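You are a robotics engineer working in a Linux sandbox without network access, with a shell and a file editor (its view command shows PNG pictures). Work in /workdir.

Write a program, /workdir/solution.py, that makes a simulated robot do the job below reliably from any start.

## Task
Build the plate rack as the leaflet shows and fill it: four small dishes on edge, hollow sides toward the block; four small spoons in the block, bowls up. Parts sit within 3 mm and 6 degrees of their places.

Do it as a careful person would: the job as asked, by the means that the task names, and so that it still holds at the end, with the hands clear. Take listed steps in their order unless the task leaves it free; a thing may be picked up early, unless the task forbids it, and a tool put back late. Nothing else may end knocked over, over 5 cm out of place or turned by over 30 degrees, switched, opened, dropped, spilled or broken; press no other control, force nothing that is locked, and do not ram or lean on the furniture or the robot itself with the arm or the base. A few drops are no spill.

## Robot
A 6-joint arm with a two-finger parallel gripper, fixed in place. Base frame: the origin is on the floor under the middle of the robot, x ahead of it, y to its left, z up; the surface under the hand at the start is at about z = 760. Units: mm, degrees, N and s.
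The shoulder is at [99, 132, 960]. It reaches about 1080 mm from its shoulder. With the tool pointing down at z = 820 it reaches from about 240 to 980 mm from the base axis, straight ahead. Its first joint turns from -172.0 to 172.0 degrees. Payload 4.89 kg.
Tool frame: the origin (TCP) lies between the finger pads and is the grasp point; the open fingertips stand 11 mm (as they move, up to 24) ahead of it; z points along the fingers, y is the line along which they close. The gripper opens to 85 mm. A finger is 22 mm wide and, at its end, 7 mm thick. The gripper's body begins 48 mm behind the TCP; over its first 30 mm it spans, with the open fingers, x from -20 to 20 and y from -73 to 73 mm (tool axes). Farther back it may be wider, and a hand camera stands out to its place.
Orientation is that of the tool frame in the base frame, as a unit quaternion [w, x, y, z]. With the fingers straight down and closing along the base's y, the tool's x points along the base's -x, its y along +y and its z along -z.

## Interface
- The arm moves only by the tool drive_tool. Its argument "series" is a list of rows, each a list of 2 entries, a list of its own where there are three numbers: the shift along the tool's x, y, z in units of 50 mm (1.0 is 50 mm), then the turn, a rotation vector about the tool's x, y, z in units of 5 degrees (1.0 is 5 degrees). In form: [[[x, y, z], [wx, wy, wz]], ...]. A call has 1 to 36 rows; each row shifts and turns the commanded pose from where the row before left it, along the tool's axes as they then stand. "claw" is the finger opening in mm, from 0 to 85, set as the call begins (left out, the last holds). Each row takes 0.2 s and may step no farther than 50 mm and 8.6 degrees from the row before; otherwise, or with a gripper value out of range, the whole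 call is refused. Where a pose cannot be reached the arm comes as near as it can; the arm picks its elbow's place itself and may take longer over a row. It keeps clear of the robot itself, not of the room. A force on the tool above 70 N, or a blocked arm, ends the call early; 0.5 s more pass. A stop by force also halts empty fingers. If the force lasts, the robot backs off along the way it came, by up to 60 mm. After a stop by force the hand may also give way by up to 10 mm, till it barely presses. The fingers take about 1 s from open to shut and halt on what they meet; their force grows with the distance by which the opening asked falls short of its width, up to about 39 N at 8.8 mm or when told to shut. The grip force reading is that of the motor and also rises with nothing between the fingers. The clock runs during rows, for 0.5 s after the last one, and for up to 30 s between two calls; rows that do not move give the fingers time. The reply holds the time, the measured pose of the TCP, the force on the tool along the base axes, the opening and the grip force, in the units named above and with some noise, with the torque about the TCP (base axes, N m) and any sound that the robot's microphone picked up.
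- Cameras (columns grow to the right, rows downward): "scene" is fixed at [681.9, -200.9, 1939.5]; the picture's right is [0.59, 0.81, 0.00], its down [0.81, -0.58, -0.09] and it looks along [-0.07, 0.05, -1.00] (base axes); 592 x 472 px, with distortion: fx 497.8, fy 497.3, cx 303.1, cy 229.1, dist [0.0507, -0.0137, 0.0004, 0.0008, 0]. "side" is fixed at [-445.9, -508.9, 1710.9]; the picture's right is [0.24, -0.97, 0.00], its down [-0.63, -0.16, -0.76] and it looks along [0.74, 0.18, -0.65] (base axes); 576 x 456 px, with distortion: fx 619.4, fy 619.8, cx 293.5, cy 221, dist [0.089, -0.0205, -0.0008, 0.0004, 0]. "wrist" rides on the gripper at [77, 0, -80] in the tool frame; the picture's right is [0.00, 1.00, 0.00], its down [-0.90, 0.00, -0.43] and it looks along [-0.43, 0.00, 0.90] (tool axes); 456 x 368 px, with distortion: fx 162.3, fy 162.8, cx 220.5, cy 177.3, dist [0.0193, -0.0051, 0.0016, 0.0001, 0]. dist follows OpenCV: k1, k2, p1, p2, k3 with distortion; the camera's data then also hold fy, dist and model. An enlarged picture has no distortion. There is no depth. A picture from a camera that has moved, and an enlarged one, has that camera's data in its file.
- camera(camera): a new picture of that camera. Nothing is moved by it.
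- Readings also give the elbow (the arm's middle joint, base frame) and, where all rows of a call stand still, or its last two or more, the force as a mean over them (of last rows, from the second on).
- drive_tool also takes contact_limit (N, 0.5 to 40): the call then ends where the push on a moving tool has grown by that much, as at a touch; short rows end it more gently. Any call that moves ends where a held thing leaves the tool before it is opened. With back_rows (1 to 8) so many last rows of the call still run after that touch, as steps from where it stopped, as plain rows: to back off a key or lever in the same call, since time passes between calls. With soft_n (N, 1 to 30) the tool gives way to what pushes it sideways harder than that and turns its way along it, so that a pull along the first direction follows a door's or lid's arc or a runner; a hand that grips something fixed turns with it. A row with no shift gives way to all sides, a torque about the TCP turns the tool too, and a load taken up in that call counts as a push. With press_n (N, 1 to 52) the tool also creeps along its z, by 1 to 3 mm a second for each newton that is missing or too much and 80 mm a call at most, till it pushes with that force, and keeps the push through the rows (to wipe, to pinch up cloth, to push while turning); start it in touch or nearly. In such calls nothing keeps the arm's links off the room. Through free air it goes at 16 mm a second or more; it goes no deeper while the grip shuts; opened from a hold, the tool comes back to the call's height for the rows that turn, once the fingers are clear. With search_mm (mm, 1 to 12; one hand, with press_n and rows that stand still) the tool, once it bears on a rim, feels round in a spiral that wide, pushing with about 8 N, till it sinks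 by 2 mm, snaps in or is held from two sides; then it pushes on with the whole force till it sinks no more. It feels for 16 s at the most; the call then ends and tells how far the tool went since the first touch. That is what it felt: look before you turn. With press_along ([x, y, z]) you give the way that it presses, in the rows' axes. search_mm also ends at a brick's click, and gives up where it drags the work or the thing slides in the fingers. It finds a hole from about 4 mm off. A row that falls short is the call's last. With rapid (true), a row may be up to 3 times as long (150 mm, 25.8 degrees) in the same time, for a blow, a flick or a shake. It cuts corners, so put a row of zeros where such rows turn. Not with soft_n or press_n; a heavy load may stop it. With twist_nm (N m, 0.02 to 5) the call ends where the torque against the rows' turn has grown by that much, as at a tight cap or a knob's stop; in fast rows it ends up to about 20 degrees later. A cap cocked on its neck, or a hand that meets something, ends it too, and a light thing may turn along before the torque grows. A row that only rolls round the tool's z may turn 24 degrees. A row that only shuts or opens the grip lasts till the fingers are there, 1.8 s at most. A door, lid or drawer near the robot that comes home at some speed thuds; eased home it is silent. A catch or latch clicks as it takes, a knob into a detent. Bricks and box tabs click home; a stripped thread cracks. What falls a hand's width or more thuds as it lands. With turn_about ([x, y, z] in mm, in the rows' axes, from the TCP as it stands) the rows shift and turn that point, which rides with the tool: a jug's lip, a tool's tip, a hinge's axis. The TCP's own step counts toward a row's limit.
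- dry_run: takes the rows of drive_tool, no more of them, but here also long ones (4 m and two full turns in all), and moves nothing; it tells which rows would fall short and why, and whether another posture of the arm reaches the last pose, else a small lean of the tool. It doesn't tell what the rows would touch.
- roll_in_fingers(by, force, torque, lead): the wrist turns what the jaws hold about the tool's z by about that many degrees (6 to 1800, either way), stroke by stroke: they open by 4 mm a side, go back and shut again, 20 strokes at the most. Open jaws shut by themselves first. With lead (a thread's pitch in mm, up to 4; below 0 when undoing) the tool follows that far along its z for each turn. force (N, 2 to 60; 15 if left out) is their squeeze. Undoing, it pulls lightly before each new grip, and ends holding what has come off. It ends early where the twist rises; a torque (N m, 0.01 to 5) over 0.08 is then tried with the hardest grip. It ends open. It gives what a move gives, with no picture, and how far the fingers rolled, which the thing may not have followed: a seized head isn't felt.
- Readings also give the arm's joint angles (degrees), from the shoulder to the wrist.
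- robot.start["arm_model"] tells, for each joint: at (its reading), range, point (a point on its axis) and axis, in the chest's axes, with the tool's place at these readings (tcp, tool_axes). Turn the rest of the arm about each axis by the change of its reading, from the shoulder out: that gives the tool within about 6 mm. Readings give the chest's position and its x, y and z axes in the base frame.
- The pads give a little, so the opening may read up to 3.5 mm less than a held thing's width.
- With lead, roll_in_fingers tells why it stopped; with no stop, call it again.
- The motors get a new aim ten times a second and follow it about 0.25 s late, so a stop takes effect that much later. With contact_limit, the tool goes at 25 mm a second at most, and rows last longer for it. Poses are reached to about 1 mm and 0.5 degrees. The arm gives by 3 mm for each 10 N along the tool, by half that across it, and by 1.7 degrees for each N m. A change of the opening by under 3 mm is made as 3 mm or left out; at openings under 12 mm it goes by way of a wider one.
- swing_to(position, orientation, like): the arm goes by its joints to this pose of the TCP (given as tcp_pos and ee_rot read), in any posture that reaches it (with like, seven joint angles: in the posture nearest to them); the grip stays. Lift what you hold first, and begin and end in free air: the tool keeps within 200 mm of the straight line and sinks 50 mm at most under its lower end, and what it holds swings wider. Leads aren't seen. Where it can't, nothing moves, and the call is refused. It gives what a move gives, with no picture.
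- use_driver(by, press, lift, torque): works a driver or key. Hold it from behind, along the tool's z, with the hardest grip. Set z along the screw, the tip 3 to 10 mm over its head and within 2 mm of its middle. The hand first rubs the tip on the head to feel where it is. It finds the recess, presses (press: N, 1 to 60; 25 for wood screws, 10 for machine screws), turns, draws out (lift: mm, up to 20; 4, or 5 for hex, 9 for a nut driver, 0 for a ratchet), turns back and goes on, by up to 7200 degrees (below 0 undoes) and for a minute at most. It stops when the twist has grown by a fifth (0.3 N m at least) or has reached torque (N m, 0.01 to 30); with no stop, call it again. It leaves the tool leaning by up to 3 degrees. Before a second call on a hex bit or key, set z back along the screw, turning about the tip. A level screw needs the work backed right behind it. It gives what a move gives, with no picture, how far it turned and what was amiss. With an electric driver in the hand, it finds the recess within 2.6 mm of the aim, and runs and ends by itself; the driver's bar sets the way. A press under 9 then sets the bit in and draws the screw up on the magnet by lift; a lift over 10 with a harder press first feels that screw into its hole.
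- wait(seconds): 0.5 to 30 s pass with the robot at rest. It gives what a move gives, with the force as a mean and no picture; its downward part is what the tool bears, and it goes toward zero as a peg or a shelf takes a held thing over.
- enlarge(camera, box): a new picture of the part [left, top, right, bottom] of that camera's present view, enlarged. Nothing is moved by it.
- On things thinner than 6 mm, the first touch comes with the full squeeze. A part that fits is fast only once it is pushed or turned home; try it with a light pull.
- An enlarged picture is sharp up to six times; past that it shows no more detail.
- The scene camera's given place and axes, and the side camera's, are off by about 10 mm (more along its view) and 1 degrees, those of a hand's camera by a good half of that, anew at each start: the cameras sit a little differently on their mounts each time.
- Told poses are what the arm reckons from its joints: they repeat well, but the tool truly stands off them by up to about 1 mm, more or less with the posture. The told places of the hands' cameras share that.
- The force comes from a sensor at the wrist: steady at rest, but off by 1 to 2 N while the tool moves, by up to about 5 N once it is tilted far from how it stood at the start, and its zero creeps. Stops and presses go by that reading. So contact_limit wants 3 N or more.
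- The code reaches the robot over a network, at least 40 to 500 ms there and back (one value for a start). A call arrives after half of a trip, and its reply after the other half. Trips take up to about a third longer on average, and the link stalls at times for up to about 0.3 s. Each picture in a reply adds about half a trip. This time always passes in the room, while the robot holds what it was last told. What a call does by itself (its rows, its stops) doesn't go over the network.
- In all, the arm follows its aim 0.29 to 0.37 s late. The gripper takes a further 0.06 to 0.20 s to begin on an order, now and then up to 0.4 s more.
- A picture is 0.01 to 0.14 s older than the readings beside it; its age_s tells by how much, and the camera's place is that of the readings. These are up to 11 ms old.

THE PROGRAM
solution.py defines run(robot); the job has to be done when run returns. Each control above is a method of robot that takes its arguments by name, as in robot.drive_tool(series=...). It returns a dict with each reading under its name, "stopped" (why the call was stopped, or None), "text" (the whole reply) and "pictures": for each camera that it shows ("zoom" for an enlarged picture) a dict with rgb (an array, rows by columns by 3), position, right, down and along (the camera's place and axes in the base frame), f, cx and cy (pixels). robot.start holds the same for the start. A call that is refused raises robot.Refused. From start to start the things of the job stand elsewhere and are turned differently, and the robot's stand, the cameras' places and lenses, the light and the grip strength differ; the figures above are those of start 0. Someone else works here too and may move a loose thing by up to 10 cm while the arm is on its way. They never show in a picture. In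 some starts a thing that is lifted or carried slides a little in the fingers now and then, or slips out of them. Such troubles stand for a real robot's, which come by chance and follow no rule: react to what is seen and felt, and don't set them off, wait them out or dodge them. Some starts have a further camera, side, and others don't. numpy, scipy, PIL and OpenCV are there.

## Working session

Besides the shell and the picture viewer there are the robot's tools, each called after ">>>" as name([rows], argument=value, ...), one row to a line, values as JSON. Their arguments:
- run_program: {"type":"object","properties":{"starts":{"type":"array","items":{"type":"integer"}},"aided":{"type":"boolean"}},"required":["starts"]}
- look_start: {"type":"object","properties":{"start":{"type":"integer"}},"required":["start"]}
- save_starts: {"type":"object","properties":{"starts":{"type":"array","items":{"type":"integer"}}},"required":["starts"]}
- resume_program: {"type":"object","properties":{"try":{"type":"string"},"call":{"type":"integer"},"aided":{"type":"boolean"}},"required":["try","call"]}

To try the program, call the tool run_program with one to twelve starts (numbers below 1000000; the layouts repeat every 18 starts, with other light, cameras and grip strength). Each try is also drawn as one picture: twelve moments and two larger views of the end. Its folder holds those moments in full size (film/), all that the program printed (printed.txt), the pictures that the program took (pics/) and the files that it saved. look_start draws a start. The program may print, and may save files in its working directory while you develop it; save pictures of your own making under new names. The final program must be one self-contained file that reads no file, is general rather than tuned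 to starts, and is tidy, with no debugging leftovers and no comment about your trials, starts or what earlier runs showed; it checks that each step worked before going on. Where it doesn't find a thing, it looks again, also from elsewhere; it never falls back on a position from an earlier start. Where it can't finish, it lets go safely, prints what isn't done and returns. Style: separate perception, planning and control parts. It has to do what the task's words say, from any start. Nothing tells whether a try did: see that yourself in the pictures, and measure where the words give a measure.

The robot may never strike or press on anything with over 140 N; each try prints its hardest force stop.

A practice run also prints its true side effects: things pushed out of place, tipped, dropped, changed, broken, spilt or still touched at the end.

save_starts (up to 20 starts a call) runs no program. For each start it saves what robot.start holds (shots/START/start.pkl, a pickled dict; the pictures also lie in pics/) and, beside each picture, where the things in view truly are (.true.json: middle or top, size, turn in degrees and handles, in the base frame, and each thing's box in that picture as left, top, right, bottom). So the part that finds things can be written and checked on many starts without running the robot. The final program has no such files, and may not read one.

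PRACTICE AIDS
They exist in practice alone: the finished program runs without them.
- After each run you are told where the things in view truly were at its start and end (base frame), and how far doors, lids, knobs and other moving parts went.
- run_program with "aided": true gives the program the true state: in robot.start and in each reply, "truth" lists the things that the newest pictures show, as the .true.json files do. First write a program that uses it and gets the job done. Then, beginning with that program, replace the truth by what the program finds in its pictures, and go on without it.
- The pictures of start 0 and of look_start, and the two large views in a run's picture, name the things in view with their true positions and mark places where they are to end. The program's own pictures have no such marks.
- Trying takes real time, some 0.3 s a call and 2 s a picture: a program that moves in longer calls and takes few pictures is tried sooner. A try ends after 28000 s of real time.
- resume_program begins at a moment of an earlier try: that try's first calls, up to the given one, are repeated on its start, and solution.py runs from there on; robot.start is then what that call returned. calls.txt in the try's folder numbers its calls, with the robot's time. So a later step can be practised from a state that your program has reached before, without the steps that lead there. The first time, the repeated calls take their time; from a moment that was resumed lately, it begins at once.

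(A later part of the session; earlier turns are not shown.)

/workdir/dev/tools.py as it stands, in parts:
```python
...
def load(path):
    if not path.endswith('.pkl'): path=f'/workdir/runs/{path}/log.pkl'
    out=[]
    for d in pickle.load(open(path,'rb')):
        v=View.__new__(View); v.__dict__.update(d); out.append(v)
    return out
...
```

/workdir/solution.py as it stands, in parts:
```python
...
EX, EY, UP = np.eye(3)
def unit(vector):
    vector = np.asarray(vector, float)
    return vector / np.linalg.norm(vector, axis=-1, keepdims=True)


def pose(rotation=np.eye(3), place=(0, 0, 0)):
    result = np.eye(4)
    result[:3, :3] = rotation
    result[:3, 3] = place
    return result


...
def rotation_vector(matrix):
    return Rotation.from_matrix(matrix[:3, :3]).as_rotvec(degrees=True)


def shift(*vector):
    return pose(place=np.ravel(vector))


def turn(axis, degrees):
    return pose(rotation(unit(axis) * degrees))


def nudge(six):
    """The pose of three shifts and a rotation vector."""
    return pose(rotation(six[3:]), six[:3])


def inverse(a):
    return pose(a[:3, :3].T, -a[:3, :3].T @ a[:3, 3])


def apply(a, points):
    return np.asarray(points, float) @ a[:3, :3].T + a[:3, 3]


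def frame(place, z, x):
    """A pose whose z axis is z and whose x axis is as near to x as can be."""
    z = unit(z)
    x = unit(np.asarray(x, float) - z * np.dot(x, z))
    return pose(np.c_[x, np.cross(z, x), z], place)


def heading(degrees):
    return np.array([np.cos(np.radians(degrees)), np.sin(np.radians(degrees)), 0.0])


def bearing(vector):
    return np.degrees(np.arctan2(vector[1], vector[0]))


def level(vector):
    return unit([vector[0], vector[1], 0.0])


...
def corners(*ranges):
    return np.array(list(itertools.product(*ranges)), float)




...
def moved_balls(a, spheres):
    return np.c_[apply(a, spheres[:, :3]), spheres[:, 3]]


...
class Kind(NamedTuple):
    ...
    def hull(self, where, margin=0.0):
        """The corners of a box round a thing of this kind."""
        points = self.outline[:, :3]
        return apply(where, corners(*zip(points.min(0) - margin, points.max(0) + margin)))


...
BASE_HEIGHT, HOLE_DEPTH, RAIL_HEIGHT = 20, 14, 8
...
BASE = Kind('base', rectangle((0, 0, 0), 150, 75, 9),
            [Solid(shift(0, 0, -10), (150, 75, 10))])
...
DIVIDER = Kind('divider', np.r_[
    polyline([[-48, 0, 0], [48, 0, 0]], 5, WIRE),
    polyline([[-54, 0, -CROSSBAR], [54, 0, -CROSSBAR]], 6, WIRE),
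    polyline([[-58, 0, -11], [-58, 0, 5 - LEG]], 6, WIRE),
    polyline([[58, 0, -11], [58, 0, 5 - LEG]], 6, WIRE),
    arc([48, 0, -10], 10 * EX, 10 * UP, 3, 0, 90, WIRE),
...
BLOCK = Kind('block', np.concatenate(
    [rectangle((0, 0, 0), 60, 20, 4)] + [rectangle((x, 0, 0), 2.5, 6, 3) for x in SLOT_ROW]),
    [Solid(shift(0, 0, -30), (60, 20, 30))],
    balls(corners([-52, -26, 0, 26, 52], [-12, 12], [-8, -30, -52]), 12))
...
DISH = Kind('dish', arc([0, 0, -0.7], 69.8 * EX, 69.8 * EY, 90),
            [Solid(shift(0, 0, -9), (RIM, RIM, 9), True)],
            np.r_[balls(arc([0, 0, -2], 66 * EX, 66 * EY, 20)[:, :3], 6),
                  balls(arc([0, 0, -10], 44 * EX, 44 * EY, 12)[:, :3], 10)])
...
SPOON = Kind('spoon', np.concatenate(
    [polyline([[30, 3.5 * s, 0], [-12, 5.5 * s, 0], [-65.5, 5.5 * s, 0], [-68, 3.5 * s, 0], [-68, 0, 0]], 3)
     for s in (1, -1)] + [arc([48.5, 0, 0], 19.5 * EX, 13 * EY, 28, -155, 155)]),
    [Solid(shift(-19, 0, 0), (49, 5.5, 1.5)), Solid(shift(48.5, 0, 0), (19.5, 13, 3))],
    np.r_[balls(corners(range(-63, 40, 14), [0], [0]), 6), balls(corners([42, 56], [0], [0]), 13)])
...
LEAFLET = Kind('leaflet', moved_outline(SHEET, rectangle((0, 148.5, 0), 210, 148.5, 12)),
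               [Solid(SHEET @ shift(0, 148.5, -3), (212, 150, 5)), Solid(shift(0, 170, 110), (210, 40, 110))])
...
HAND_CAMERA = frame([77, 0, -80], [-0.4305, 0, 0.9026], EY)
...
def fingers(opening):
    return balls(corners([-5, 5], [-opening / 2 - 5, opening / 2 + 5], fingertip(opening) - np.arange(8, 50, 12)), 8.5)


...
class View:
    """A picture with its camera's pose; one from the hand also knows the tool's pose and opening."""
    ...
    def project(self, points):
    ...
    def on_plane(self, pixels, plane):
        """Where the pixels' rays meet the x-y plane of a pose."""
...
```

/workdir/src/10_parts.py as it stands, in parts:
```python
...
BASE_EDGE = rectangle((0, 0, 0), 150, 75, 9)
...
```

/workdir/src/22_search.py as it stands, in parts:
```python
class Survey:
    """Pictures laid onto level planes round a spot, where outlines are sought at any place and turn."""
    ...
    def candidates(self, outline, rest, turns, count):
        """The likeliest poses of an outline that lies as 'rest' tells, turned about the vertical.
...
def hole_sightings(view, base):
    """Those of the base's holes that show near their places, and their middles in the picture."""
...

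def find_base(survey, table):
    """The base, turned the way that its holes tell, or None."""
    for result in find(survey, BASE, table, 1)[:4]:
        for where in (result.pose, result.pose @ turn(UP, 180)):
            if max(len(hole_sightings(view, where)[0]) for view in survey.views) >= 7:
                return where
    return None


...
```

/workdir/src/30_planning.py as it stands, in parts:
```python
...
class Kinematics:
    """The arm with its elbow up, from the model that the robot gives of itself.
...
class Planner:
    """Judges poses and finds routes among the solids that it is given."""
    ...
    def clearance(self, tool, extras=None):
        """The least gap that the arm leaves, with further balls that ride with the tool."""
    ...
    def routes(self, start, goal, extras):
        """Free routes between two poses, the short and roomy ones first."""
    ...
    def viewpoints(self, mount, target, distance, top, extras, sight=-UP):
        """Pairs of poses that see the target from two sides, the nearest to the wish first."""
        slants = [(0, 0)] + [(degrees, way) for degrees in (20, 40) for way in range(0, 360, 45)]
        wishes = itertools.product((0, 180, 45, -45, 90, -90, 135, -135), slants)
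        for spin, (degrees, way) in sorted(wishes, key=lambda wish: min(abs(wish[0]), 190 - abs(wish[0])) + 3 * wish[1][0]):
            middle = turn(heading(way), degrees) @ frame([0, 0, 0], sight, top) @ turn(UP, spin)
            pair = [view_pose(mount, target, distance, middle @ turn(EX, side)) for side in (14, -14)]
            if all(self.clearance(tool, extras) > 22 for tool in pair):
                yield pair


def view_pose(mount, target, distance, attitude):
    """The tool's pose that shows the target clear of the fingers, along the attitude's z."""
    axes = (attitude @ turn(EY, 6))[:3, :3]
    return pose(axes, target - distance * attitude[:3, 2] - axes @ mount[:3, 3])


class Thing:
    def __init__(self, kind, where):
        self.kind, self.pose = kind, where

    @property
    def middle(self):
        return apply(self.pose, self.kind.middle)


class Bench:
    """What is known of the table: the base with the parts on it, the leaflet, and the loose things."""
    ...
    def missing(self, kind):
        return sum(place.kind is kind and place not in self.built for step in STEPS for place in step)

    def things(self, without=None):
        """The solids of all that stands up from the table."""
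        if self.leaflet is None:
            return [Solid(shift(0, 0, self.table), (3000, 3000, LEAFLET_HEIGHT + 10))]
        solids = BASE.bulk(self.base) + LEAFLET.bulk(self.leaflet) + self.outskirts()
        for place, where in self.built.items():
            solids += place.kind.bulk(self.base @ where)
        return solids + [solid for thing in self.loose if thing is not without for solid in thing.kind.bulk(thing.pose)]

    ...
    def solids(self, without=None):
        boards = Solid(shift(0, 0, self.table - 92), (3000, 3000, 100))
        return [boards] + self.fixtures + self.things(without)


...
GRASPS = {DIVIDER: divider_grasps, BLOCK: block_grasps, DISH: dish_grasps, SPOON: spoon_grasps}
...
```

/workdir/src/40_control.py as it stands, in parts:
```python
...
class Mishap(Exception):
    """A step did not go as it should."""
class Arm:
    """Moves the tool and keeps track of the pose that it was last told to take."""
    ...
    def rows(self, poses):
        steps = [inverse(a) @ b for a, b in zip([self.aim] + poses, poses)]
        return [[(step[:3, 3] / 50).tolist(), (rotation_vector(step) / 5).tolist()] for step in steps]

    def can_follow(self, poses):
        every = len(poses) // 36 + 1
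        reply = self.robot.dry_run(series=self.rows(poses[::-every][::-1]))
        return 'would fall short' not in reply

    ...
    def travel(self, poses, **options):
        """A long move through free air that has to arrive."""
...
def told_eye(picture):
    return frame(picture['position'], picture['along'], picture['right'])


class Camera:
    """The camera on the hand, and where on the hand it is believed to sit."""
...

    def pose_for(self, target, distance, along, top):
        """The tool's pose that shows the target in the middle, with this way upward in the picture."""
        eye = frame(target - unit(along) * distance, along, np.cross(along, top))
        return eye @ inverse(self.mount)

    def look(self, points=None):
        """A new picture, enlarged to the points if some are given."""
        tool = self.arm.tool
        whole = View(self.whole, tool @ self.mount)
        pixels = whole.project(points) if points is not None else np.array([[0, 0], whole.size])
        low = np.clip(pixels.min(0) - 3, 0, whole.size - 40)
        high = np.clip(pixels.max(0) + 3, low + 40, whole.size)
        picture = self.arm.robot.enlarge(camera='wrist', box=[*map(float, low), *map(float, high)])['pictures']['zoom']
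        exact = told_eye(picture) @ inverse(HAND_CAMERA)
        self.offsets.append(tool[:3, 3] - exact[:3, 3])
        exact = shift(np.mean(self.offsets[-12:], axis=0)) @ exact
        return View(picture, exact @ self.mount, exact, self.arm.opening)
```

View /workdir/pics/a.png

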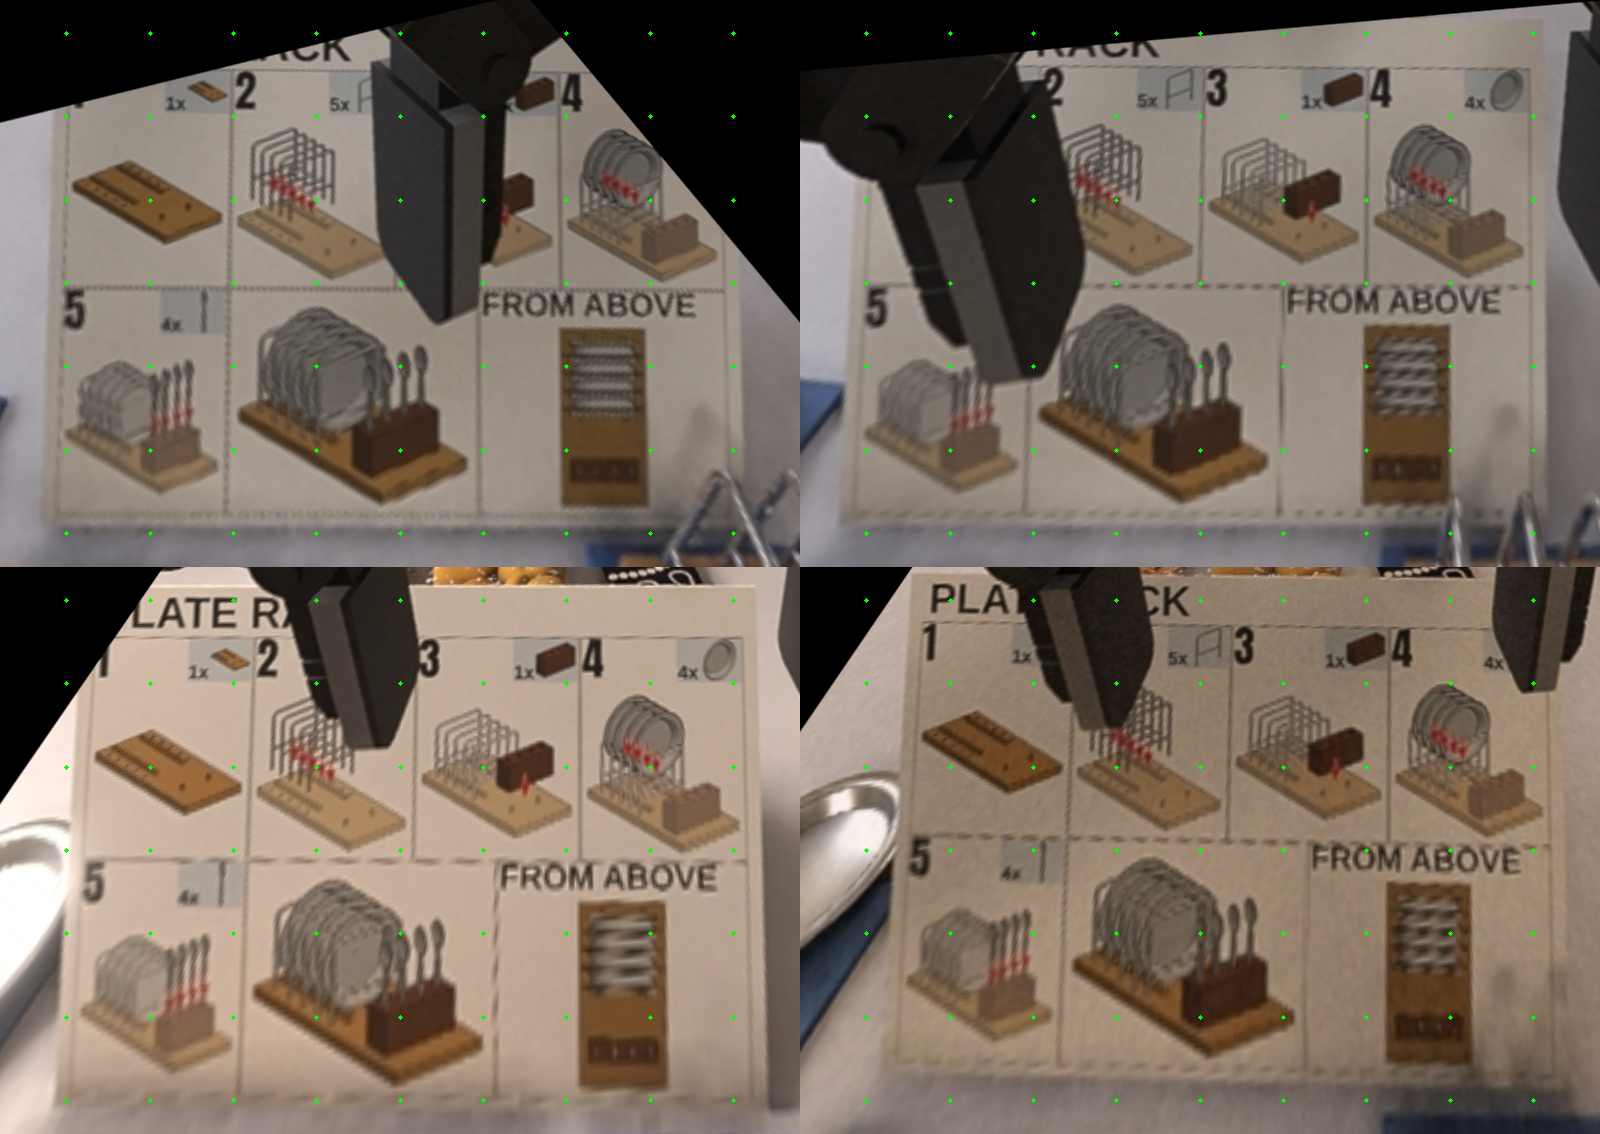

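```bash
cd /workdir; python3 - <<'E'
import re
p='src/40_control.py'; s=open(p).read()
a=s.index("    def pose_for("); b=s.index("    def look(")
s=s[:a]+s[b:]
s=s.replace('''        reply = self.robot.dry_run(series=self.rows(poses[::-every][::-1]))
        return 'would fall short' not in reply''','''        return 'would fall short' not in str(self.robot.dry_run(series=self.rows(poses[::-every][::-1])))''')
s+='''

class Pilot:
    """Takes the tool along free routes, with its load: a thing whose pose is given in the tool's axes."""

    def __init__(self, arm, bench):
        self.arm, self.bench, self.load = arm, bench, None
        self.kinematics = Kinematics(arm.robot.start)

    @property
    def planner(self):
        return Planner(self.kinematics, self.bench.solids())

    def extras(self, opening=None):
        """The balls that cover the fingers and the load."""
        spheres = [fingers(width) for width in (self.arm.opening, opening) if width is not None]
        if self.load:
            spheres.append(moved_balls(self.load.pose, self.load.kind.balls))
        return np.concatenate(spheres)

    def go(self, goal, opening=None):
        """Tells whether there was a route to the goal."""
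        options = {} if opening is None or self.load else {'claw': opening}
        for poses in itertools.islice(self.planner.routes(self.arm.aim, goal, self.extras(opening)), 4):
            if self.arm.can_follow(poses):
                self.arm.travel(poses, **options)
                return True
        return False
'''
open(p,'w').write(s)

p='src/30_planning.py'; s=open(p).read()
s=s.replace('''                yield pair

''','''                yield pair

    def circuit(self, mount, target, distance, extras):
        """Poses that see the target from all round, with the hand turned in different ways."""
        for index, spin in enumerate((-80, 0, 0, 80, 150)):
            upright = frame([0, 0, 0], -UP, -level(target)) @ turn(UP, spin)
            for tilt, aside in itertools.product((25, 12), (0, 40, -40)):
                attitude = turn(heading(bearing(target) + 144 * index + aside), tilt) @ upright
                tool = view_pose(mount, target, distance, attitude)
                if self.clearance(tool, extras) > 22:
                    yield tool
                    break

''',1)
open(p,'w').write(s)

p='src/22_search.py'; s=open(p).read()
a=s.index("def find_base("); 
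s=s[:a]+'''def sight_holes(view, spot, table):
    """The bare base near a spot in a single picture, turned the way that its holes tell, and those holes."""
    for result in find(Survey([view], spot, 380), BASE, table, 1)[:4]:
        for where in (result.pose, result.pose @ turn(UP, 180)):
            loose = fit([view], BASE_EDGE, where, (5, 5, 10, 1.5, 1.5, 1), (10, 5, 3), 1).pose
            holes, pixels = hole_sightings(view, loose)
            if len(holes) >= 7:
                return where, (view, holes, pixels)
    return None, None


def calibrate(sightings, base):
    """The camera's mount and the base's pose that explain the holes in several views, and the error left."""
    def poses(state):
        return HAND_CAMERA @ nudge(state[:6]), base @ nudge([*state[6:9], 0, 0, state[9]])

    def errors(state):
        mount, where = poses(state)
        parts = [state[:6] / [30, 30, 30, 5, 5, 5], state[8:9] / 3]
        for view, holes, pixels in sightings:
            view.eye = view.tool @ mount
            distance = np.linalg.norm(view.eye[:3, 3] - apply(where, holes.mean(0)))
            parts.append(((view.project(apply(where, holes)) - pixels) * distance / view.focal).ravel())
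        return np.concatenate(parts)

    state = least_squares(errors, least_squares(errors, np.zeros(10)).x, loss='soft_l1', f_scale=0.3).x
    return *poses(state), np.percentile(np.abs(errors(state)), 90)
'''
open(p,'w').write(s)
E
cat > src/50_scout.py <<'E'


# ----------------------------------------------------------------------------------------
# The job: looking round
# ----------------------------------------------------------------------------------------


class Scout:
    """Takes the camera round the table and keeps the bench up to date."""

    def __init__(self, pilot):
        self.pilot, self.arm, self.bench, self.camera = pilot, pilot.arm, pilot.bench, Camera(pilot.arm)

    def begin(self):
        rise = max(self.bench.table + 400 - self.arm.aim[2, 3], 1)
        self.arm.travel([shift(0, 0, rise) @ self.arm.aim], claw=85)
        self.seek_base()
        self.calibrate(470)
        self.survey()
        self.calibrate(230)

    def seek_base(self):
        """Looks where the overhead camera suggests the base, then all round."""
        picture = self.arm.robot.camera(camera='scene')['pictures']['scene']
        view, top = View(picture, told_eye(picture)), shift(0, 0, self.bench.table + BASE_HEIGHT)
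        hints = Survey([view], view.on_plane(view.centre, top)[0], 650).candidates(BASE_EDGE, top, range(0, 180, 3), 2)
        ring = [apply(top, radius * heading(degrees)) for radius in (550, 800) for degrees in range(-90, 91, 30)]
        for spot in [hint[:3, 3] for hint in hints] + ring:
            if self.pilot.go(view_pose(self.camera.mount, spot, 470, frame(spot, -UP, -level(spot)))):
                view = self.camera.look(spot + corners([-240, 240], [-240, 240], [0]))
                self.bench.base = sight_holes(view, spot, self.bench.table)[0]
                if self.bench.base is not None:
                    return
        raise Mishap('the base was not found')

    def calibrate(self, distance):
        """Measures the camera's mount and the base's pose together, on the base's holes."""
        bench = self.bench
        for _ in range(4):
            sightings = []
            for tool in self.pilot.planner.circuit(self.camera.mount, bench.base[:3, 3], distance, self.pilot.extras()):
                if self.pilot.go(tool):
                    view = self.camera.look(BASE.hull(bench.base, distance / 10))
                    where, sighting = sight_holes(view, bench.base[:3, 3], bench.table)
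                    if sighting:
                        bench.base = where
                        sightings.append(sighting)
            if len(sightings) < 4:
                self.seek_base()
                continue
            mount, base, error = calibrate(sightings, bench.base)
            if error < distance / 200:
                self.camera.mount, bench.base, bench.table = mount, base, base[2, 3] - BASE_HEIGHT
                return
        raise Mishap('the hand camera could not be measured')

    def sweep(self, radius, span):
        """Pictures from high above, along an arc through the base's bearing."""
        ways = [heading(bearing(self.bench.base[:3, 3]) + degrees) for degrees in range(-span, span + 1, 16)]
        views = []
        for way in ways[::1 if ways[0] @ self.arm.aim[:3, 3] > ways[-1] @ self.arm.aim[:3, 3] else -1]:
            if self.pilot.go(frame(radius * way + (self.bench.table + 410) * UP, -UP - 0.15 * way, -way), 85):
                views.append(self.camera.look(apply(self.arm.tool, corners([-330, 130], [-330, 330], [400]))))
        return views

    def survey(self):
        """Finds the leaflet and all parts that are not on the rack; looks on while some are missing."""
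        bench, views = self.bench, []
        for radius, span in ((620, 48), (780, 56), (470, 72)):
            views += self.sweep(radius, span)
            survey = Survey(views, bench.base[:3, 3], 720)
            if bench.leaflet is None:
                bench.leaflet = next((f.pose for f in find(survey, LEAFLET, bench.table, 1) if f.quality > 0.2), None)
            bench.loose = []
            for kind in GRASPS:
                wanted = bench.missing(kind)
                found = find(survey, kind, bench.table, wanted + 2) if wanted else []
                things = [Thing(kind, result.pose) for result in found if result.quality > 0.25]
                bench.loose += [thing for thing in things if not bench.on_rack(thing)][:wanted]
            if bench.leaflet is not None and len(bench.loose) == sum(map(bench.missing, GRASPS)):
                return
E
python3 - <<'E'
p='/workdir/src/30_planning.py'; s=open(p).read()
s=s.replace('''    def things(self, without=None):''','''    def on_rack(self, thing):
        return any(np.linalg.norm(apply(self.base @ where, place.kind.middle)[:2] - thing.middle[:2]) < 25
                   for place, where in self.built.items())

    def things(self, without=None):''')
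open(p,'w').write(s)
E
cat > dev/hooks.py <<'E'


import pickle,sys,time
np.set_printoptions(precision=2,suppress=True,linewidth=170)
U=unit([-1,-1,0]); V=unit([1,-1,0])
LOG=[]; DBG=[]; ARM=[None]
def dbg(*a): DBG.append('t%.0f '%(ARM[0].reading['clock'] if ARM[0] else 0)+' '.join(str(x) for x in a))
_look=Camera.look
def look(self,points=None):
    v=_look(self,points); v.clock=self.arm.reading['clock']; v.fits=[]; v.index=len(LOG); v.caller=sys._getframe(1).f_code.co_name; LOG.append(v); return v
Camera.look=look
_init=Arm.__init__
def init(self,robot): _init(self,robot); ARM[0]=self
Arm.__init__=init
NAMES={id(k.outline):k.name for k in (BASE,LEAFLET,DIVIDER,BLOCK,DISH,SPOON)}
_fit=fit
def fit(views,outline,guess,*a,**k):
    r=_fit(views,outline,guess,*a,**k); who=sys._getframe(1).f_code.co_name
    if who not in('find','sight_holes'):
        for v in views:
            if hasattr(v,'fits') and len(v.fits)<40: v.fits.append((outline,r.pose,r.quality))
        E=inverse(guess)@r.pose
        dbg('  fit',who,NAMES.get(id(outline),len(outline)),[getattr(v,'index','') for v in views],'q%.2f n%d'%(r.quality,r.shown),E[:3,3],rotation_vector(E))
    return r
_find=find
def find(survey,kind,table,count):
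    t=time.process_time(); r=_find(survey,kind,table,count)
    dbg('  find',kind.name,'%.1fs'%(time.process_time()-t),' '.join('%.2f(%d,%d,%d)'%(f.quality,*f.pose[:3,3]) for f in r[:count+1])); return r
_cal=calibrate
def calibrate(s,b):
    r=_cal(s,b); E=inverse(HAND_CAMERA)@r[0]; dbg('calibrated',[len(x[1]) for x in s],E[:3,3],rotation_vector(E),'base',r[1][:3,3],'%.2f'%bearing(r[1][:3,0]),'err %.2f'%r[2]); return r
def say(a,t=''):
    r=a.reading; dbg(t,np.array(r['tcp_pos']),'F',r.get('mean force',r['wrist_force']),'w',r['width'],(r['stopped'] or '')[:90],r.get('sound',''))
_follow=Arm.follow
def follow(self,poses,**k):
    r=_follow(self,poses,**k)
    if not r or self.reading.get('sound'): say(self,'  stop '+str(k))
    return r
Arm.follow=follow
_cf=Arm.can_follow
def can_follow(self,poses):
    r=_cf(self,poses)
    if not r: dbg('dry run refused',poses[-1][:3,3])
    return r
Arm.can_follow=can_follow
_go=Pilot.go
def go(self,goal,*a,**k):
    r=_go(self,goal,*a,**k)
    if not r: dbg('no route',sys._getframe(1).f_code.co_name,goal[:3,3],'%.0f %.0f'%(self.planner.clearance(self.arm.aim,self.extras()),self.planner.clearance(goal,self.extras())))
    return r
Pilot.go=go
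def save_log():
    pickle.dump([{k:x for k,x in v.__dict__.items() if k!='slopes'} for v in LOG],open('log.pkl','wb'))
    open('debug.txt','w').write('\n'.join(DBG)+'\n')
E
cat > dev/e13.py <<'E'
def run(robot):
    try:
        s=Scout(Pilot(Arm(robot),Bench())); s.begin(); b=s.bench
        print(len(b.loose),s.arm.reading['clock'],type(robot.dry_run(series=[[[0,0,-30],[0,0,0]]])))
        pickle.dump((s.camera.mount,b.base,b.leaflet,[(t.kind.name,t.pose) for t in b.loose]),open('state.pkl','wb'))
    finally: save_log()
E
cat > dev/mk.sh <<'E'
#!/bin/bash
# dev/mk.sh experiment.py : all of src, hooks, then the experiment's run()
cd /workdir
(cat src/[0-9]*.py dev/hooks.py; cat $1) > solution.py && python3 -c "import solution"
E
dev/mk.sh dev/e13.py
```

```text
(no output)
```

>>> run_program(starts=[9,12,13])

```text
start 9: the program crashed; ended at 197 s after 98 calls; force stops 0; side effects: none; picture: runs/019_start9/film.png
truly, at the start (base frame, mm): plate rack base middle [686.0, -304.0, 776.0], turned -135.0 degrees; wire divider middle [535.0, -455.0, 833.0], turned -135.0 degrees; wire divider middle [512.0, -478.0, 833.0], turned -135.0 degrees; wire divider middle [490.0, -500.0, 833.0], turned -135.0 degrees; wire divider middle [467.0, -523.0, 833.0], turned -135.0 degrees; wire divider middle [444.0, -545.0, 833.0], turned -135.0 degrees; small steel dish middle [912.0, 56.0, 777.0], turned 50.0 degrees; small steel dish middle [806.0, -71.0, 777.0], turned 50.0 degrees; small steel dish middle [1120.0, -12.0, 776.0], turned 9.0 degrees; small steel dish middle [933.0, -178.0, 777.0], turned 50.0 degrees; spoon block middle [622.0, -162.0, 790.0], turned 96.0 degrees; small steel spoon middle [389.0, -535.0, 778.0], turned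 -135.0 degrees; small steel spoon middle [366.0, -557.0, 778.0], turned -135.0 degrees; small steel spoon middle [344.0, -580.0, 778.0], turned -135.0 degrees; small steel spoon middle [321.0, -603.0, 778.0], turned -135.0 degrees
truly, at the end (base frame, mm): plate rack base middle [686.0, -304.0, 776.0], turned -135.0 degrees; wire divider middle [535.0, -455.0, 833.0], turned -135.0 degrees; wire divider middle [512.0, -478.0, 833.0], turned -135.0 degrees; wire divider middle [490.0, -500.0, 833.0], turned -135.0 degrees; wire divider middle [467.0, -523.0, 833.0], turned -135.0 degrees; wire divider middle [444.0, -545.0, 833.0], turned -135.0 degrees; small steel dish middle [912.0, 56.0, 777.0], turned 50.0 degrees; small steel dish middle [806.0, -71.0, 777.0], turned 50.0 degrees; small steel dish middle [1120.0, -12.0, 776.0], turned 9.0 degrees; small steel dish middle [933.0, -178.0, 777.0], turned 50.0 degrees; spoon block middle [622.0, -162.0, 790.0], turned 96.0 degrees; small steel spoon middle [389.0, -535.0, 778.0], turned -135.0 degrees; small steel spoon middle [366.0, -557.0, 778.0], turned -135.0 degrees; small steel spoon middle [344.0, -580.0, 778.0], turned -135.0 degrees; small steel spoon middle [321.0, -603.0, 778.0], turned -135.0 degrees
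Traceback (most recent call last):
  File "solution.py", line 1124, in run
    s=Scout(Pilot(Arm(robot),Bench())); s.begin(); b=s.bench
                                        ~~~~~~~^^
  File "solution.py", line 1004, in begin
    self.calibrate(470)
    ~~~~~~~~~~~~~~^^^^^
  File "solution.py", line 1041, in calibrate
    raise Mishap('the hand camera could not be measured')
<run_path>.Mishap: the hand camera could not be measured

start 12: the program crashed; ended at 198 s after 82 calls; force stops 0; side effects: none; picture: runs/019_start12/film.png
truly, at the start (base frame, mm): plate rack base middle [452.0, -272.0, 776.0], turned -130.0 degrees; wire divider middle [323.0, -455.0, 833.0], turned -135.0 degrees; wire divider middle [300.0, -478.0, 833.0], turned -135.0 degrees; wire divider middle [278.0, -500.0, 833.0], turned -135.0 degrees; wire divider middle [255.0, -523.0, 833.0], turned -135.0 degrees; wire divider middle [232.0, -545.0, 833.0], turned -135.0 degrees; small steel dish middle [767.0, 39.0, 777.0], turned 44.0 degrees; small steel dish middle [647.0, -76.0, 777.0], turned 44.0 degrees; small steel dish middle [890.0, -91.0, 777.0], turned 44.0 degrees; small steel dish middle [762.0, -195.0, 777.0], turned 44.0 degrees; spoon block middle [216.0, -383.0, 798.0], turned -36.0 degrees; small steel spoon middle [177.0, -535.0, 778.0], turned -135.0 degrees; small steel spoon middle [154.0, -557.0, 778.0], turned -135.0 degrees; small steel spoon middle [132.0, -580.0, 778.0], turned -135.0 degrees; small steel spoon middle [109.0, -603.0, 778.0], turned -135.0 degrees; small blue board middle [209.0, -513.0, 771.0], turned -135.0 degrees
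truly, at the end (base frame, mm): plate rack base middle [452.0, -272.0, 776.0], turned -130.0 degrees; wire divider middle [323.0, -455.0, 833.0], turned -135.0 degrees; wire divider middle [300.0, -478.0, 833.0], turned -135.0 degrees; wire divider middle [278.0, -500.0, 833.0], turned -135.0 degrees; wire divider middle [255.0, -523.0, 833.0], turned -135.0 degrees; wire divider middle [232.0, -545.0, 833.0], turned -135.0 degrees; small steel dish middle [767.0, 39.0, 777.0], turned 44.0 degrees; small steel dish middle [647.0, -76.0, 777.0], turned 44.0 degrees; small steel dish middle [890.0, -91.0, 777.0], turned 44.0 degrees; small steel dish middle [762.0, -195.0, 777.0], turned 44.0 degrees; spoon block middle [216.0, -383.0, 798.0], turned -36.0 degrees; small steel spoon middle [177.0, -535.0, 778.0], turned -135.0 degrees; small steel spoon middle [154.0, -557.0, 778.0], turned -135.0 degrees; small steel spoon middle [132.0, -580.0, 778.0], turned -135.0 degrees; small steel spoon middle [109.0, -603.0, 778.0], turned -135.0 degrees
Traceback (most recent call last):
  File "solution.py", line 1124, in run
    s=Scout(Pilot(Arm(robot),Bench())); s.begin(); b=s.bench
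                                        ~~~~~~~^^
  File "solution.py", line 1004, in begin
    self.calibrate(470)
    ~~~~~~~~~~~~~~^^^^^
  File "solution.py", line 1041, in calibrate
    raise Mishap('the hand camera could not be measured')
<run_path>.Mishap: the hand camera could not be measured

start 13: the program crashed; ended at 257 s after 120 calls; force stops 0; side effects: none; picture: runs/019_start13/film.png
truly, at the start (base frame, mm): plate rack base middle [638.0, -246.0, 776.0], turned -140.0 degrees; wire divider middle [500.0, -420.0, 833.0], turned -135.0 degrees; wire divider middle [477.0, -442.0, 833.0], turned -135.0 degrees; wire divider middle [454.0, -465.0, 833.0], turned -135.0 degrees; wire divider middle [432.0, -488.0, 833.0], turned -135.0 degrees; wire divider middle [409.0, -510.0, 833.0], turned -135.0 degrees; small steel dish middle [935.0, 93.0, 777.0], turned 39.0 degrees; small steel dish middle [806.0, -12.0, 777.0], turned 39.0 degrees; small steel dish middle [1101.0, -14.0, 777.0], turned -35.0 degrees; small steel dish middle [911.0, -141.0, 777.0], turned 39.0 degrees; spoon block middle [357.0, -366.0, 798.0], turned -90.0 degrees; small steel spoon middle [353.0, -499.0, 778.0], turned -135.0 degrees; small steel spoon middle [331.0, -522.0, 778.0], turned -135.0 degrees; small steel spoon middle [308.0, -545.0, 778.0], turned -135.0 degrees; small steel spoon middle [286.0, -567.0, 778.0], turned -135.0 degrees; plate rack leaflet middle [732.0, -449.0, 893.0], turned -135.0 degrees
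truly, at the end (base frame, mm): plate rack base middle [638.0, -246.0, 776.0], turned -140.0 degrees; wire divider middle [500.0, -420.0, 833.0], turned -135.0 degrees; wire divider middle [477.0, -442.0, 833.0], turned -135.0 degrees; wire divider middle [454.0, -465.0, 833.0], turned -135.0 degrees; wire divider middle [432.0, -488.0, 833.0], turned -135.0 degrees; wire divider middle [409.0, -510.0, 833.0], turned -135.0 degrees; small steel dish middle [935.0, 93.0, 777.0], turned 39.0 degrees; small steel dish middle [806.0, -12.0, 777.0], turned 39.0 degrees; small steel dish middle [1101.0, -14.0, 777.0], turned -35.0 degrees; small steel dish middle [911.0, -141.0, 777.0], turned 39.0 degrees; spoon block middle [357.0, -366.0, 798.0], turned -90.0 degrees; small steel spoon middle [353.0, -499.0, 778.0], turned -135.0 degrees; small steel spoon middle [331.0, -522.0, 778.0], turned -135.0 degrees; small steel spoon middle [308.0, -545.0, 778.0], turned -135.0 degrees; small steel spoon middle [286.0, -567.0, 778.0], turned -135.0 degrees; plate rack leaflet middle [732.0, -449.0, 893.0], turned -135.0 degrees
Traceback (most recent call last):
  File "solution.py", line 1124, in run
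    s=Scout(Pilot(Arm(robot),Bench())); s.begin(); b=s.bench
                                        ~~~~~~~^^
  File "solution.py", line 1006, in begin
    self.calibrate(230)
    ~~~~~~~~~~~~~~^^^^^
  File "solution.py", line 1041, in calibrate
    raise Mishap('the hand camera could not be measured')
<run_path>.Mishap: the hand camera could not be measured
```

```bash
cd /workdir; for s in 9 12 13; do echo == $s; cut -c1-220 runs/019_start$s/debug.txt | head -60; done
```

```text
== 9
t2 no route seek_base [ 768.78 -346.27 1162.39] 84 -inf
t2 no route seek_base [ 949.79  -14.28 1162.39] 84 -inf
t10   find base 0.4s 0.45(344,-541,780) 0.18(114,-457,780)
t14   find base 0.4s 0.29(583,-503,780) 0.27(444,-538,780)
t18   find base 0.4s 0.30(495,-476,780) 0.27(635,-360,780)
t22   find base 0.4s 0.36(780,-215,780) 0.35(692,-308,780)
t29   find base 0.4s 0.39(820,-396,780) 0.33(686,-312,780)
t35   find base 0.4s 0.31(854,-133,780) 0.28(680,-311,780)
t45   find base 0.3s 0.44(861,-107,780) 0.28(698,-304,780)
t45 no route seek_base [ 768.87 -343.59 1162.39] 56 -inf
t45 no route seek_base [ 949.79  -16.98 1162.39] 56 -inf
t56   find base 0.3s 0.45(345,-541,780) 0.18(242,-650,780)
t60   find base 0.4s 0.30(583,-503,780) 0.27(336,-541,780)
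t67   find base 0.4s 0.45(747,-233,780) 0.27(669,-316,780)
t73   find base 0.5s 0.44(760,-202,780) 0.30(669,-296,780)
t83   find base 0.4s 0.39(778,-196,780) 0.27(684,-295,780)
t83 no route seek_base [ 768.78 -346.27 1162.39] 56 -inf
t83 no route seek_base [ 747.95 -363.04 1162.39] 56 -inf
t94   find base 0.4s 0.44(344,-540,780) 0.18(242,-650,780)
t99   find base 0.5s 0.30(583,-503,780) 0.27(443,-538,780)
t103   find base 0.5s 0.28(495,-476,780) 0.28(666,-328,780)
t110   find base 0.3s 0.40(773,-216,780) 0.26(686,-310,780)
t118   find base 0.4s 0.33(793,-424,780) 0.32(710,-512,780)
t123   find base 0.4s 0.31(805,-387,780) 0.31(744,-230,780)
t134   find base 0.4s 0.44(858,-106,780) 0.28(678,-320,780)
t134 no route seek_base [ 766.25 -346.35 1162.39] 56 -inf
t134 no route seek_base [ 949.79  -14.28 1162.39] 56 -inf
t145   find base 0.4s 0.44(344,-541,780) 0.17(114,-458,780)
t150   find base 0.5s 0.30(582,-504,780) 0.27(336,-541,780)
t156   find base 0.5s 0.32(705,-277,780) 0.31(437,-442,780)
t162   find base 0.4s 0.28(671,-299,780) 0.27(583,-401,780)
t172   find base 0.4s 0.30(736,-241,780) 0.29(585,-407,780)
t172 no route seek_base [ 766.25 -346.35 1162.39] 55 -inf
t172 no route seek_base [ 747.95 -363.04 1162.39] 55 -inf
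t184   find base 0.4s 0.45(345,-540,780) 0.18(242,-650,780)
t188   find base 0.4s 0.30(583,-503,780) 0.27(443,-539,780)
t192   find base 0.4s 0.31(466,-449,780) 0.27(639,-356,780)
t197   find base 0.3s 0.36(780,-215,780) 0.34(692,-308,780)
== 12
t6   find base 0.5s 0.27(698,-128,780) 0.27(541,-172,780)
t12   find base 0.4s 0.26(-201,0,780) 0.23(25,-150,780)
t12 dry run refused [   0.   -618.22 1162.39]
t12 dry run refused [   0.   -618.22 1162.39]
t12 dry run refused [   0.   -618.22 1162.39]
t12 dry run refused [   0.   -618.22 1162.39]
t12 no route seek_base [   0.   -618.22 1162.39] 81 83
t12 dry run refused [ 309.11 -535.39 1162.39]
t12 dry run refused [ 309.11 -535.39 1162.39]
t12 dry run refused [ 309.11 -535.39 1162.39]
t12 dry run refused [ 309.11 -535.39 1162.39]
t12 no route seek_base [ 309.11 -535.39 1162.39] 81 83
t20   find base 0.4s 0.28(698,-128,780) 0.28(540,-172,780)
t27   find base 0.4s 0.33(451,-265,780) 0.28(586,-346,780)
t36   find base 0.4s 0.32(540,-174,780) 0.30(462,-267,780)
t42   find base 0.3s 0.33(458,-272,780) 0.32(693,-128,780)
t51   find base 0.4s 0.31(533,-177,780) 0.28(459,-274,780)
t58   find base 0.4s 0.27(449,-268,780)
t58 calibrated [10, 8, 10, 7] [167.29 148.59 264.51] [ 49.84  35.82 -80.47] base [ 644.96 -257.07  778.06] -39.01 err 65.64
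t73   find base 0.4s 0.27(536,-164,780) 0.27(455,-260,780)
t82   find base 0.5s 0.34(704,-125,780) 0.30(456,-266,780)
t89   find base 0.5s 0.28(504,-219,780) 0.15(394,-330,780)
t97   find base 0.5s 0.35(534,-173,780) 0.26(452,-271,780)
t105   find base 0.3s 0.39(691,-123,780) 0.29(534,-172,780)
t105 calibrated [10, 10, 10, 10] [ 171.34 -182.18  432.79] [ 52.66 -39.91 -93.98] base [ 432.1  -192.09  746.58] 117.41 err 63.46
t120   find base 0.3s 0.33(451,-265,780) 0.27(586,-345,780)
t128   find base 0.4s 0.31(540,-174,780) 0.29(462,-267,780)
t135   find base 0.4s 0.33(692,-128,780) 0.32(458,-273,780)
t143   find base 0.4s 0.33(534,-176,780) 0.27(452,-274,780)
t151   find base 0.5s 0.27(449,-268,780) 0.27(529,-174,780)
t151 calibrated [10, 8, 10, 7] [-135.05 -170.86  476.8 ] [-63.66  88.28 -29.61] base [ 538.64 -116.63  744.22] 110.57 err 83.47
t166   find base 0.4s 0.33(451,-265,780) 0.29(586,-346,780)
t175   find base 0.4s 0.31(540,-174,780) 0.26(454,-276,780)
t182   find base 0.4s 0.35(459,-272,780) 0.34(693,-128,780)
t190   find base 0.4s 0.33(534,-176,780) 0.27(452,-274,780)
t198   find base 0.4s 0.33(690,-123,780) 0.28(453,-272,780)
t198 calibrated [10, 10, 10, 9] [ 114.76 -243.71  424.79] [-78.28 -49.53  24.1 ] base [553.57 -99.8  749.91] 78.76 err 72.53
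== 13
t5   find base 0.4s 0.46(742,-160,780) 0.45(643,-243,780)
t11   find base 0.4s 0.43(737,-157,780) 0.40(638,-240,780)
t18   find base 0.4s 0.44(742,-160,780) 0.38(642,-243,780)
t28   find base 0.4s 0.43(734,-165,780) 0.32(636,-247,780)
t38   find base 0.4s 0.46(642,-243,780) 0.46(742,-160,780)
t45   find base 0.3s 0.44(738,-154,780) 0.35(640,-238,780)
t52   find base 0.3s 0.46(742,-160,780) 0.46(643,-243,780)
t58   find base 0.4s 0.40(743,-159,780) 0.31(644,-241,780)
t65   find base 0.4s 0.47(739,-165,780) 0.45(639,-249,780)
t72   find base 0.4s 0.50(734,-163,780) 0.39(634,-247,780)
t72 calibrated [10, 10, 10, 10, 10] [ 2.16 -0.78  1.08] [ 0.46 -0.56 -0.04] base [ 737.97 -161.18  780.48] 39.91 err 0.28
t98   find leaflet 4.1s 0.27(762,53,760) 0.22(675,-380,760)
t98   find divider 1.7s 0.66(475,-441,892) 0.64(452,-464,894) 0.61(498,-420,890) 0.59(429,-487,893) 0.58(407,-510,893) 0.49(393,-411,893) 0.42(282,-806,894) 0.37(253,-452,893)
t98   find block 1.1s 0.76(357,-364,828) 0.43(496,-433,816) 0.42(354,-550,821) 0.41(413,-488,825)
t98   find dish 1.0s 0.78(912,-138,783) 0.71(805,-10,784) 0.66(935,94,785) 0.35(431,-485,787) 0.30(718,-431,784) 0.25(291,-500,781) 0.20(719,-215,785)
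t98   find spoon 1.7s 0.73(286,-566,779) 0.72(353,-497,780) 0.72(308,-543,780) 0.71(331,-520,780) 0.48(440,-517,778) 0.43(257,-552,778) 0.42(660,-182,784)
t113   find base 0.4s 0.60(668,-219,780) 0.42(760,-142,780)
t121   find base 0.3s 0.57(738,-161,780) 0.39(642,-241,780)
t126   find base 0.3s 0.56(668,-219,780) 0.41(761,-142,780)
t132   find base 0.4s 0.52(738,-162,780) 0.48(639,-246,780)
t139   find base 0.4s 0.53(669,-219,780) 0.44(760,-143,780)
t139 calibrated [8, 10, 8, 10, 8] [-23.45  37.26 155.25] [ 55.98 -33.24  58.89] base [ 773.42 -194.84  817.11] -42.34 err 81.65
t152   find base 0.3s 0.54(669,-218,780) 0.41(760,-143,780)
t159   find base 0.4s 0.50(738,-161,780) 0.49(642,-240,780)
t164   find base 0.4s 0.56(669,-218,780) 0.40(761,-142,780)
t170   find base 0.4s 0.51(639,-246,780) 0.49(738,-162,780)
t177   find base 0.4s 0.59(714,-181,780) 0.37(664,-73,780)
t177 calibrated [9, 7, 9, 7] [ 68.29 -94.69 109.31] [ -4.92 -40.11 -28.8 ] base [764.74 -97.87 825.07] 63.45 err 81.11
t190   find base 0.4s 0.54(637,-245,780) 0.51(737,-161,780)
t198   find base 0.4s 0.61(738,-161,780) 0.41(640,-242,780)
t203   find base 0.4s 0.57(669,-218,780) 0.43(760,-142,780)
t210   find base 0.5s 0.56(738,-162,780) 0.46(639,-246,780)
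t217   find base 0.4s 0.57(738,-162,780) 0.46(637,-245,780)
t217 calibrated [9, 10, 8, 10, 10] [ -91.53 -167.66  188.14] [ -76.31    4.17 -102.37] base [ 671.24 -175.33  736.52] 155.15 err 58.84
t231   find base 0.4s 0.60(668,-219,780) 0.42(760,-142,780)
t238   find base 0.4s 0.56(738,-161,780) 0.39(642,-241,780)
t243   find base 0.4s 0.56(668,-219,780) 0.42(761,-142,780)
t250   find base 0.4s 0.52(738,-162,780) 0.48(639,-245,780)
t257   find base 0.4s 0.53(670,-218,780) 0.44(760,-143,780)
t257 calibrated [8, 10, 8, 10, 8] [-24.22  37.7  155.82] [ 55.89 -33.27  59.46] base [ 773.75 -196.38  816.61] -43.08 err 81.81
```

```bash
cd /workdir; python3 dev/tools.py 019_start13 1 0 1 2 3 4 5 17 18 19 20 21 22
```

```text
(no output)
```

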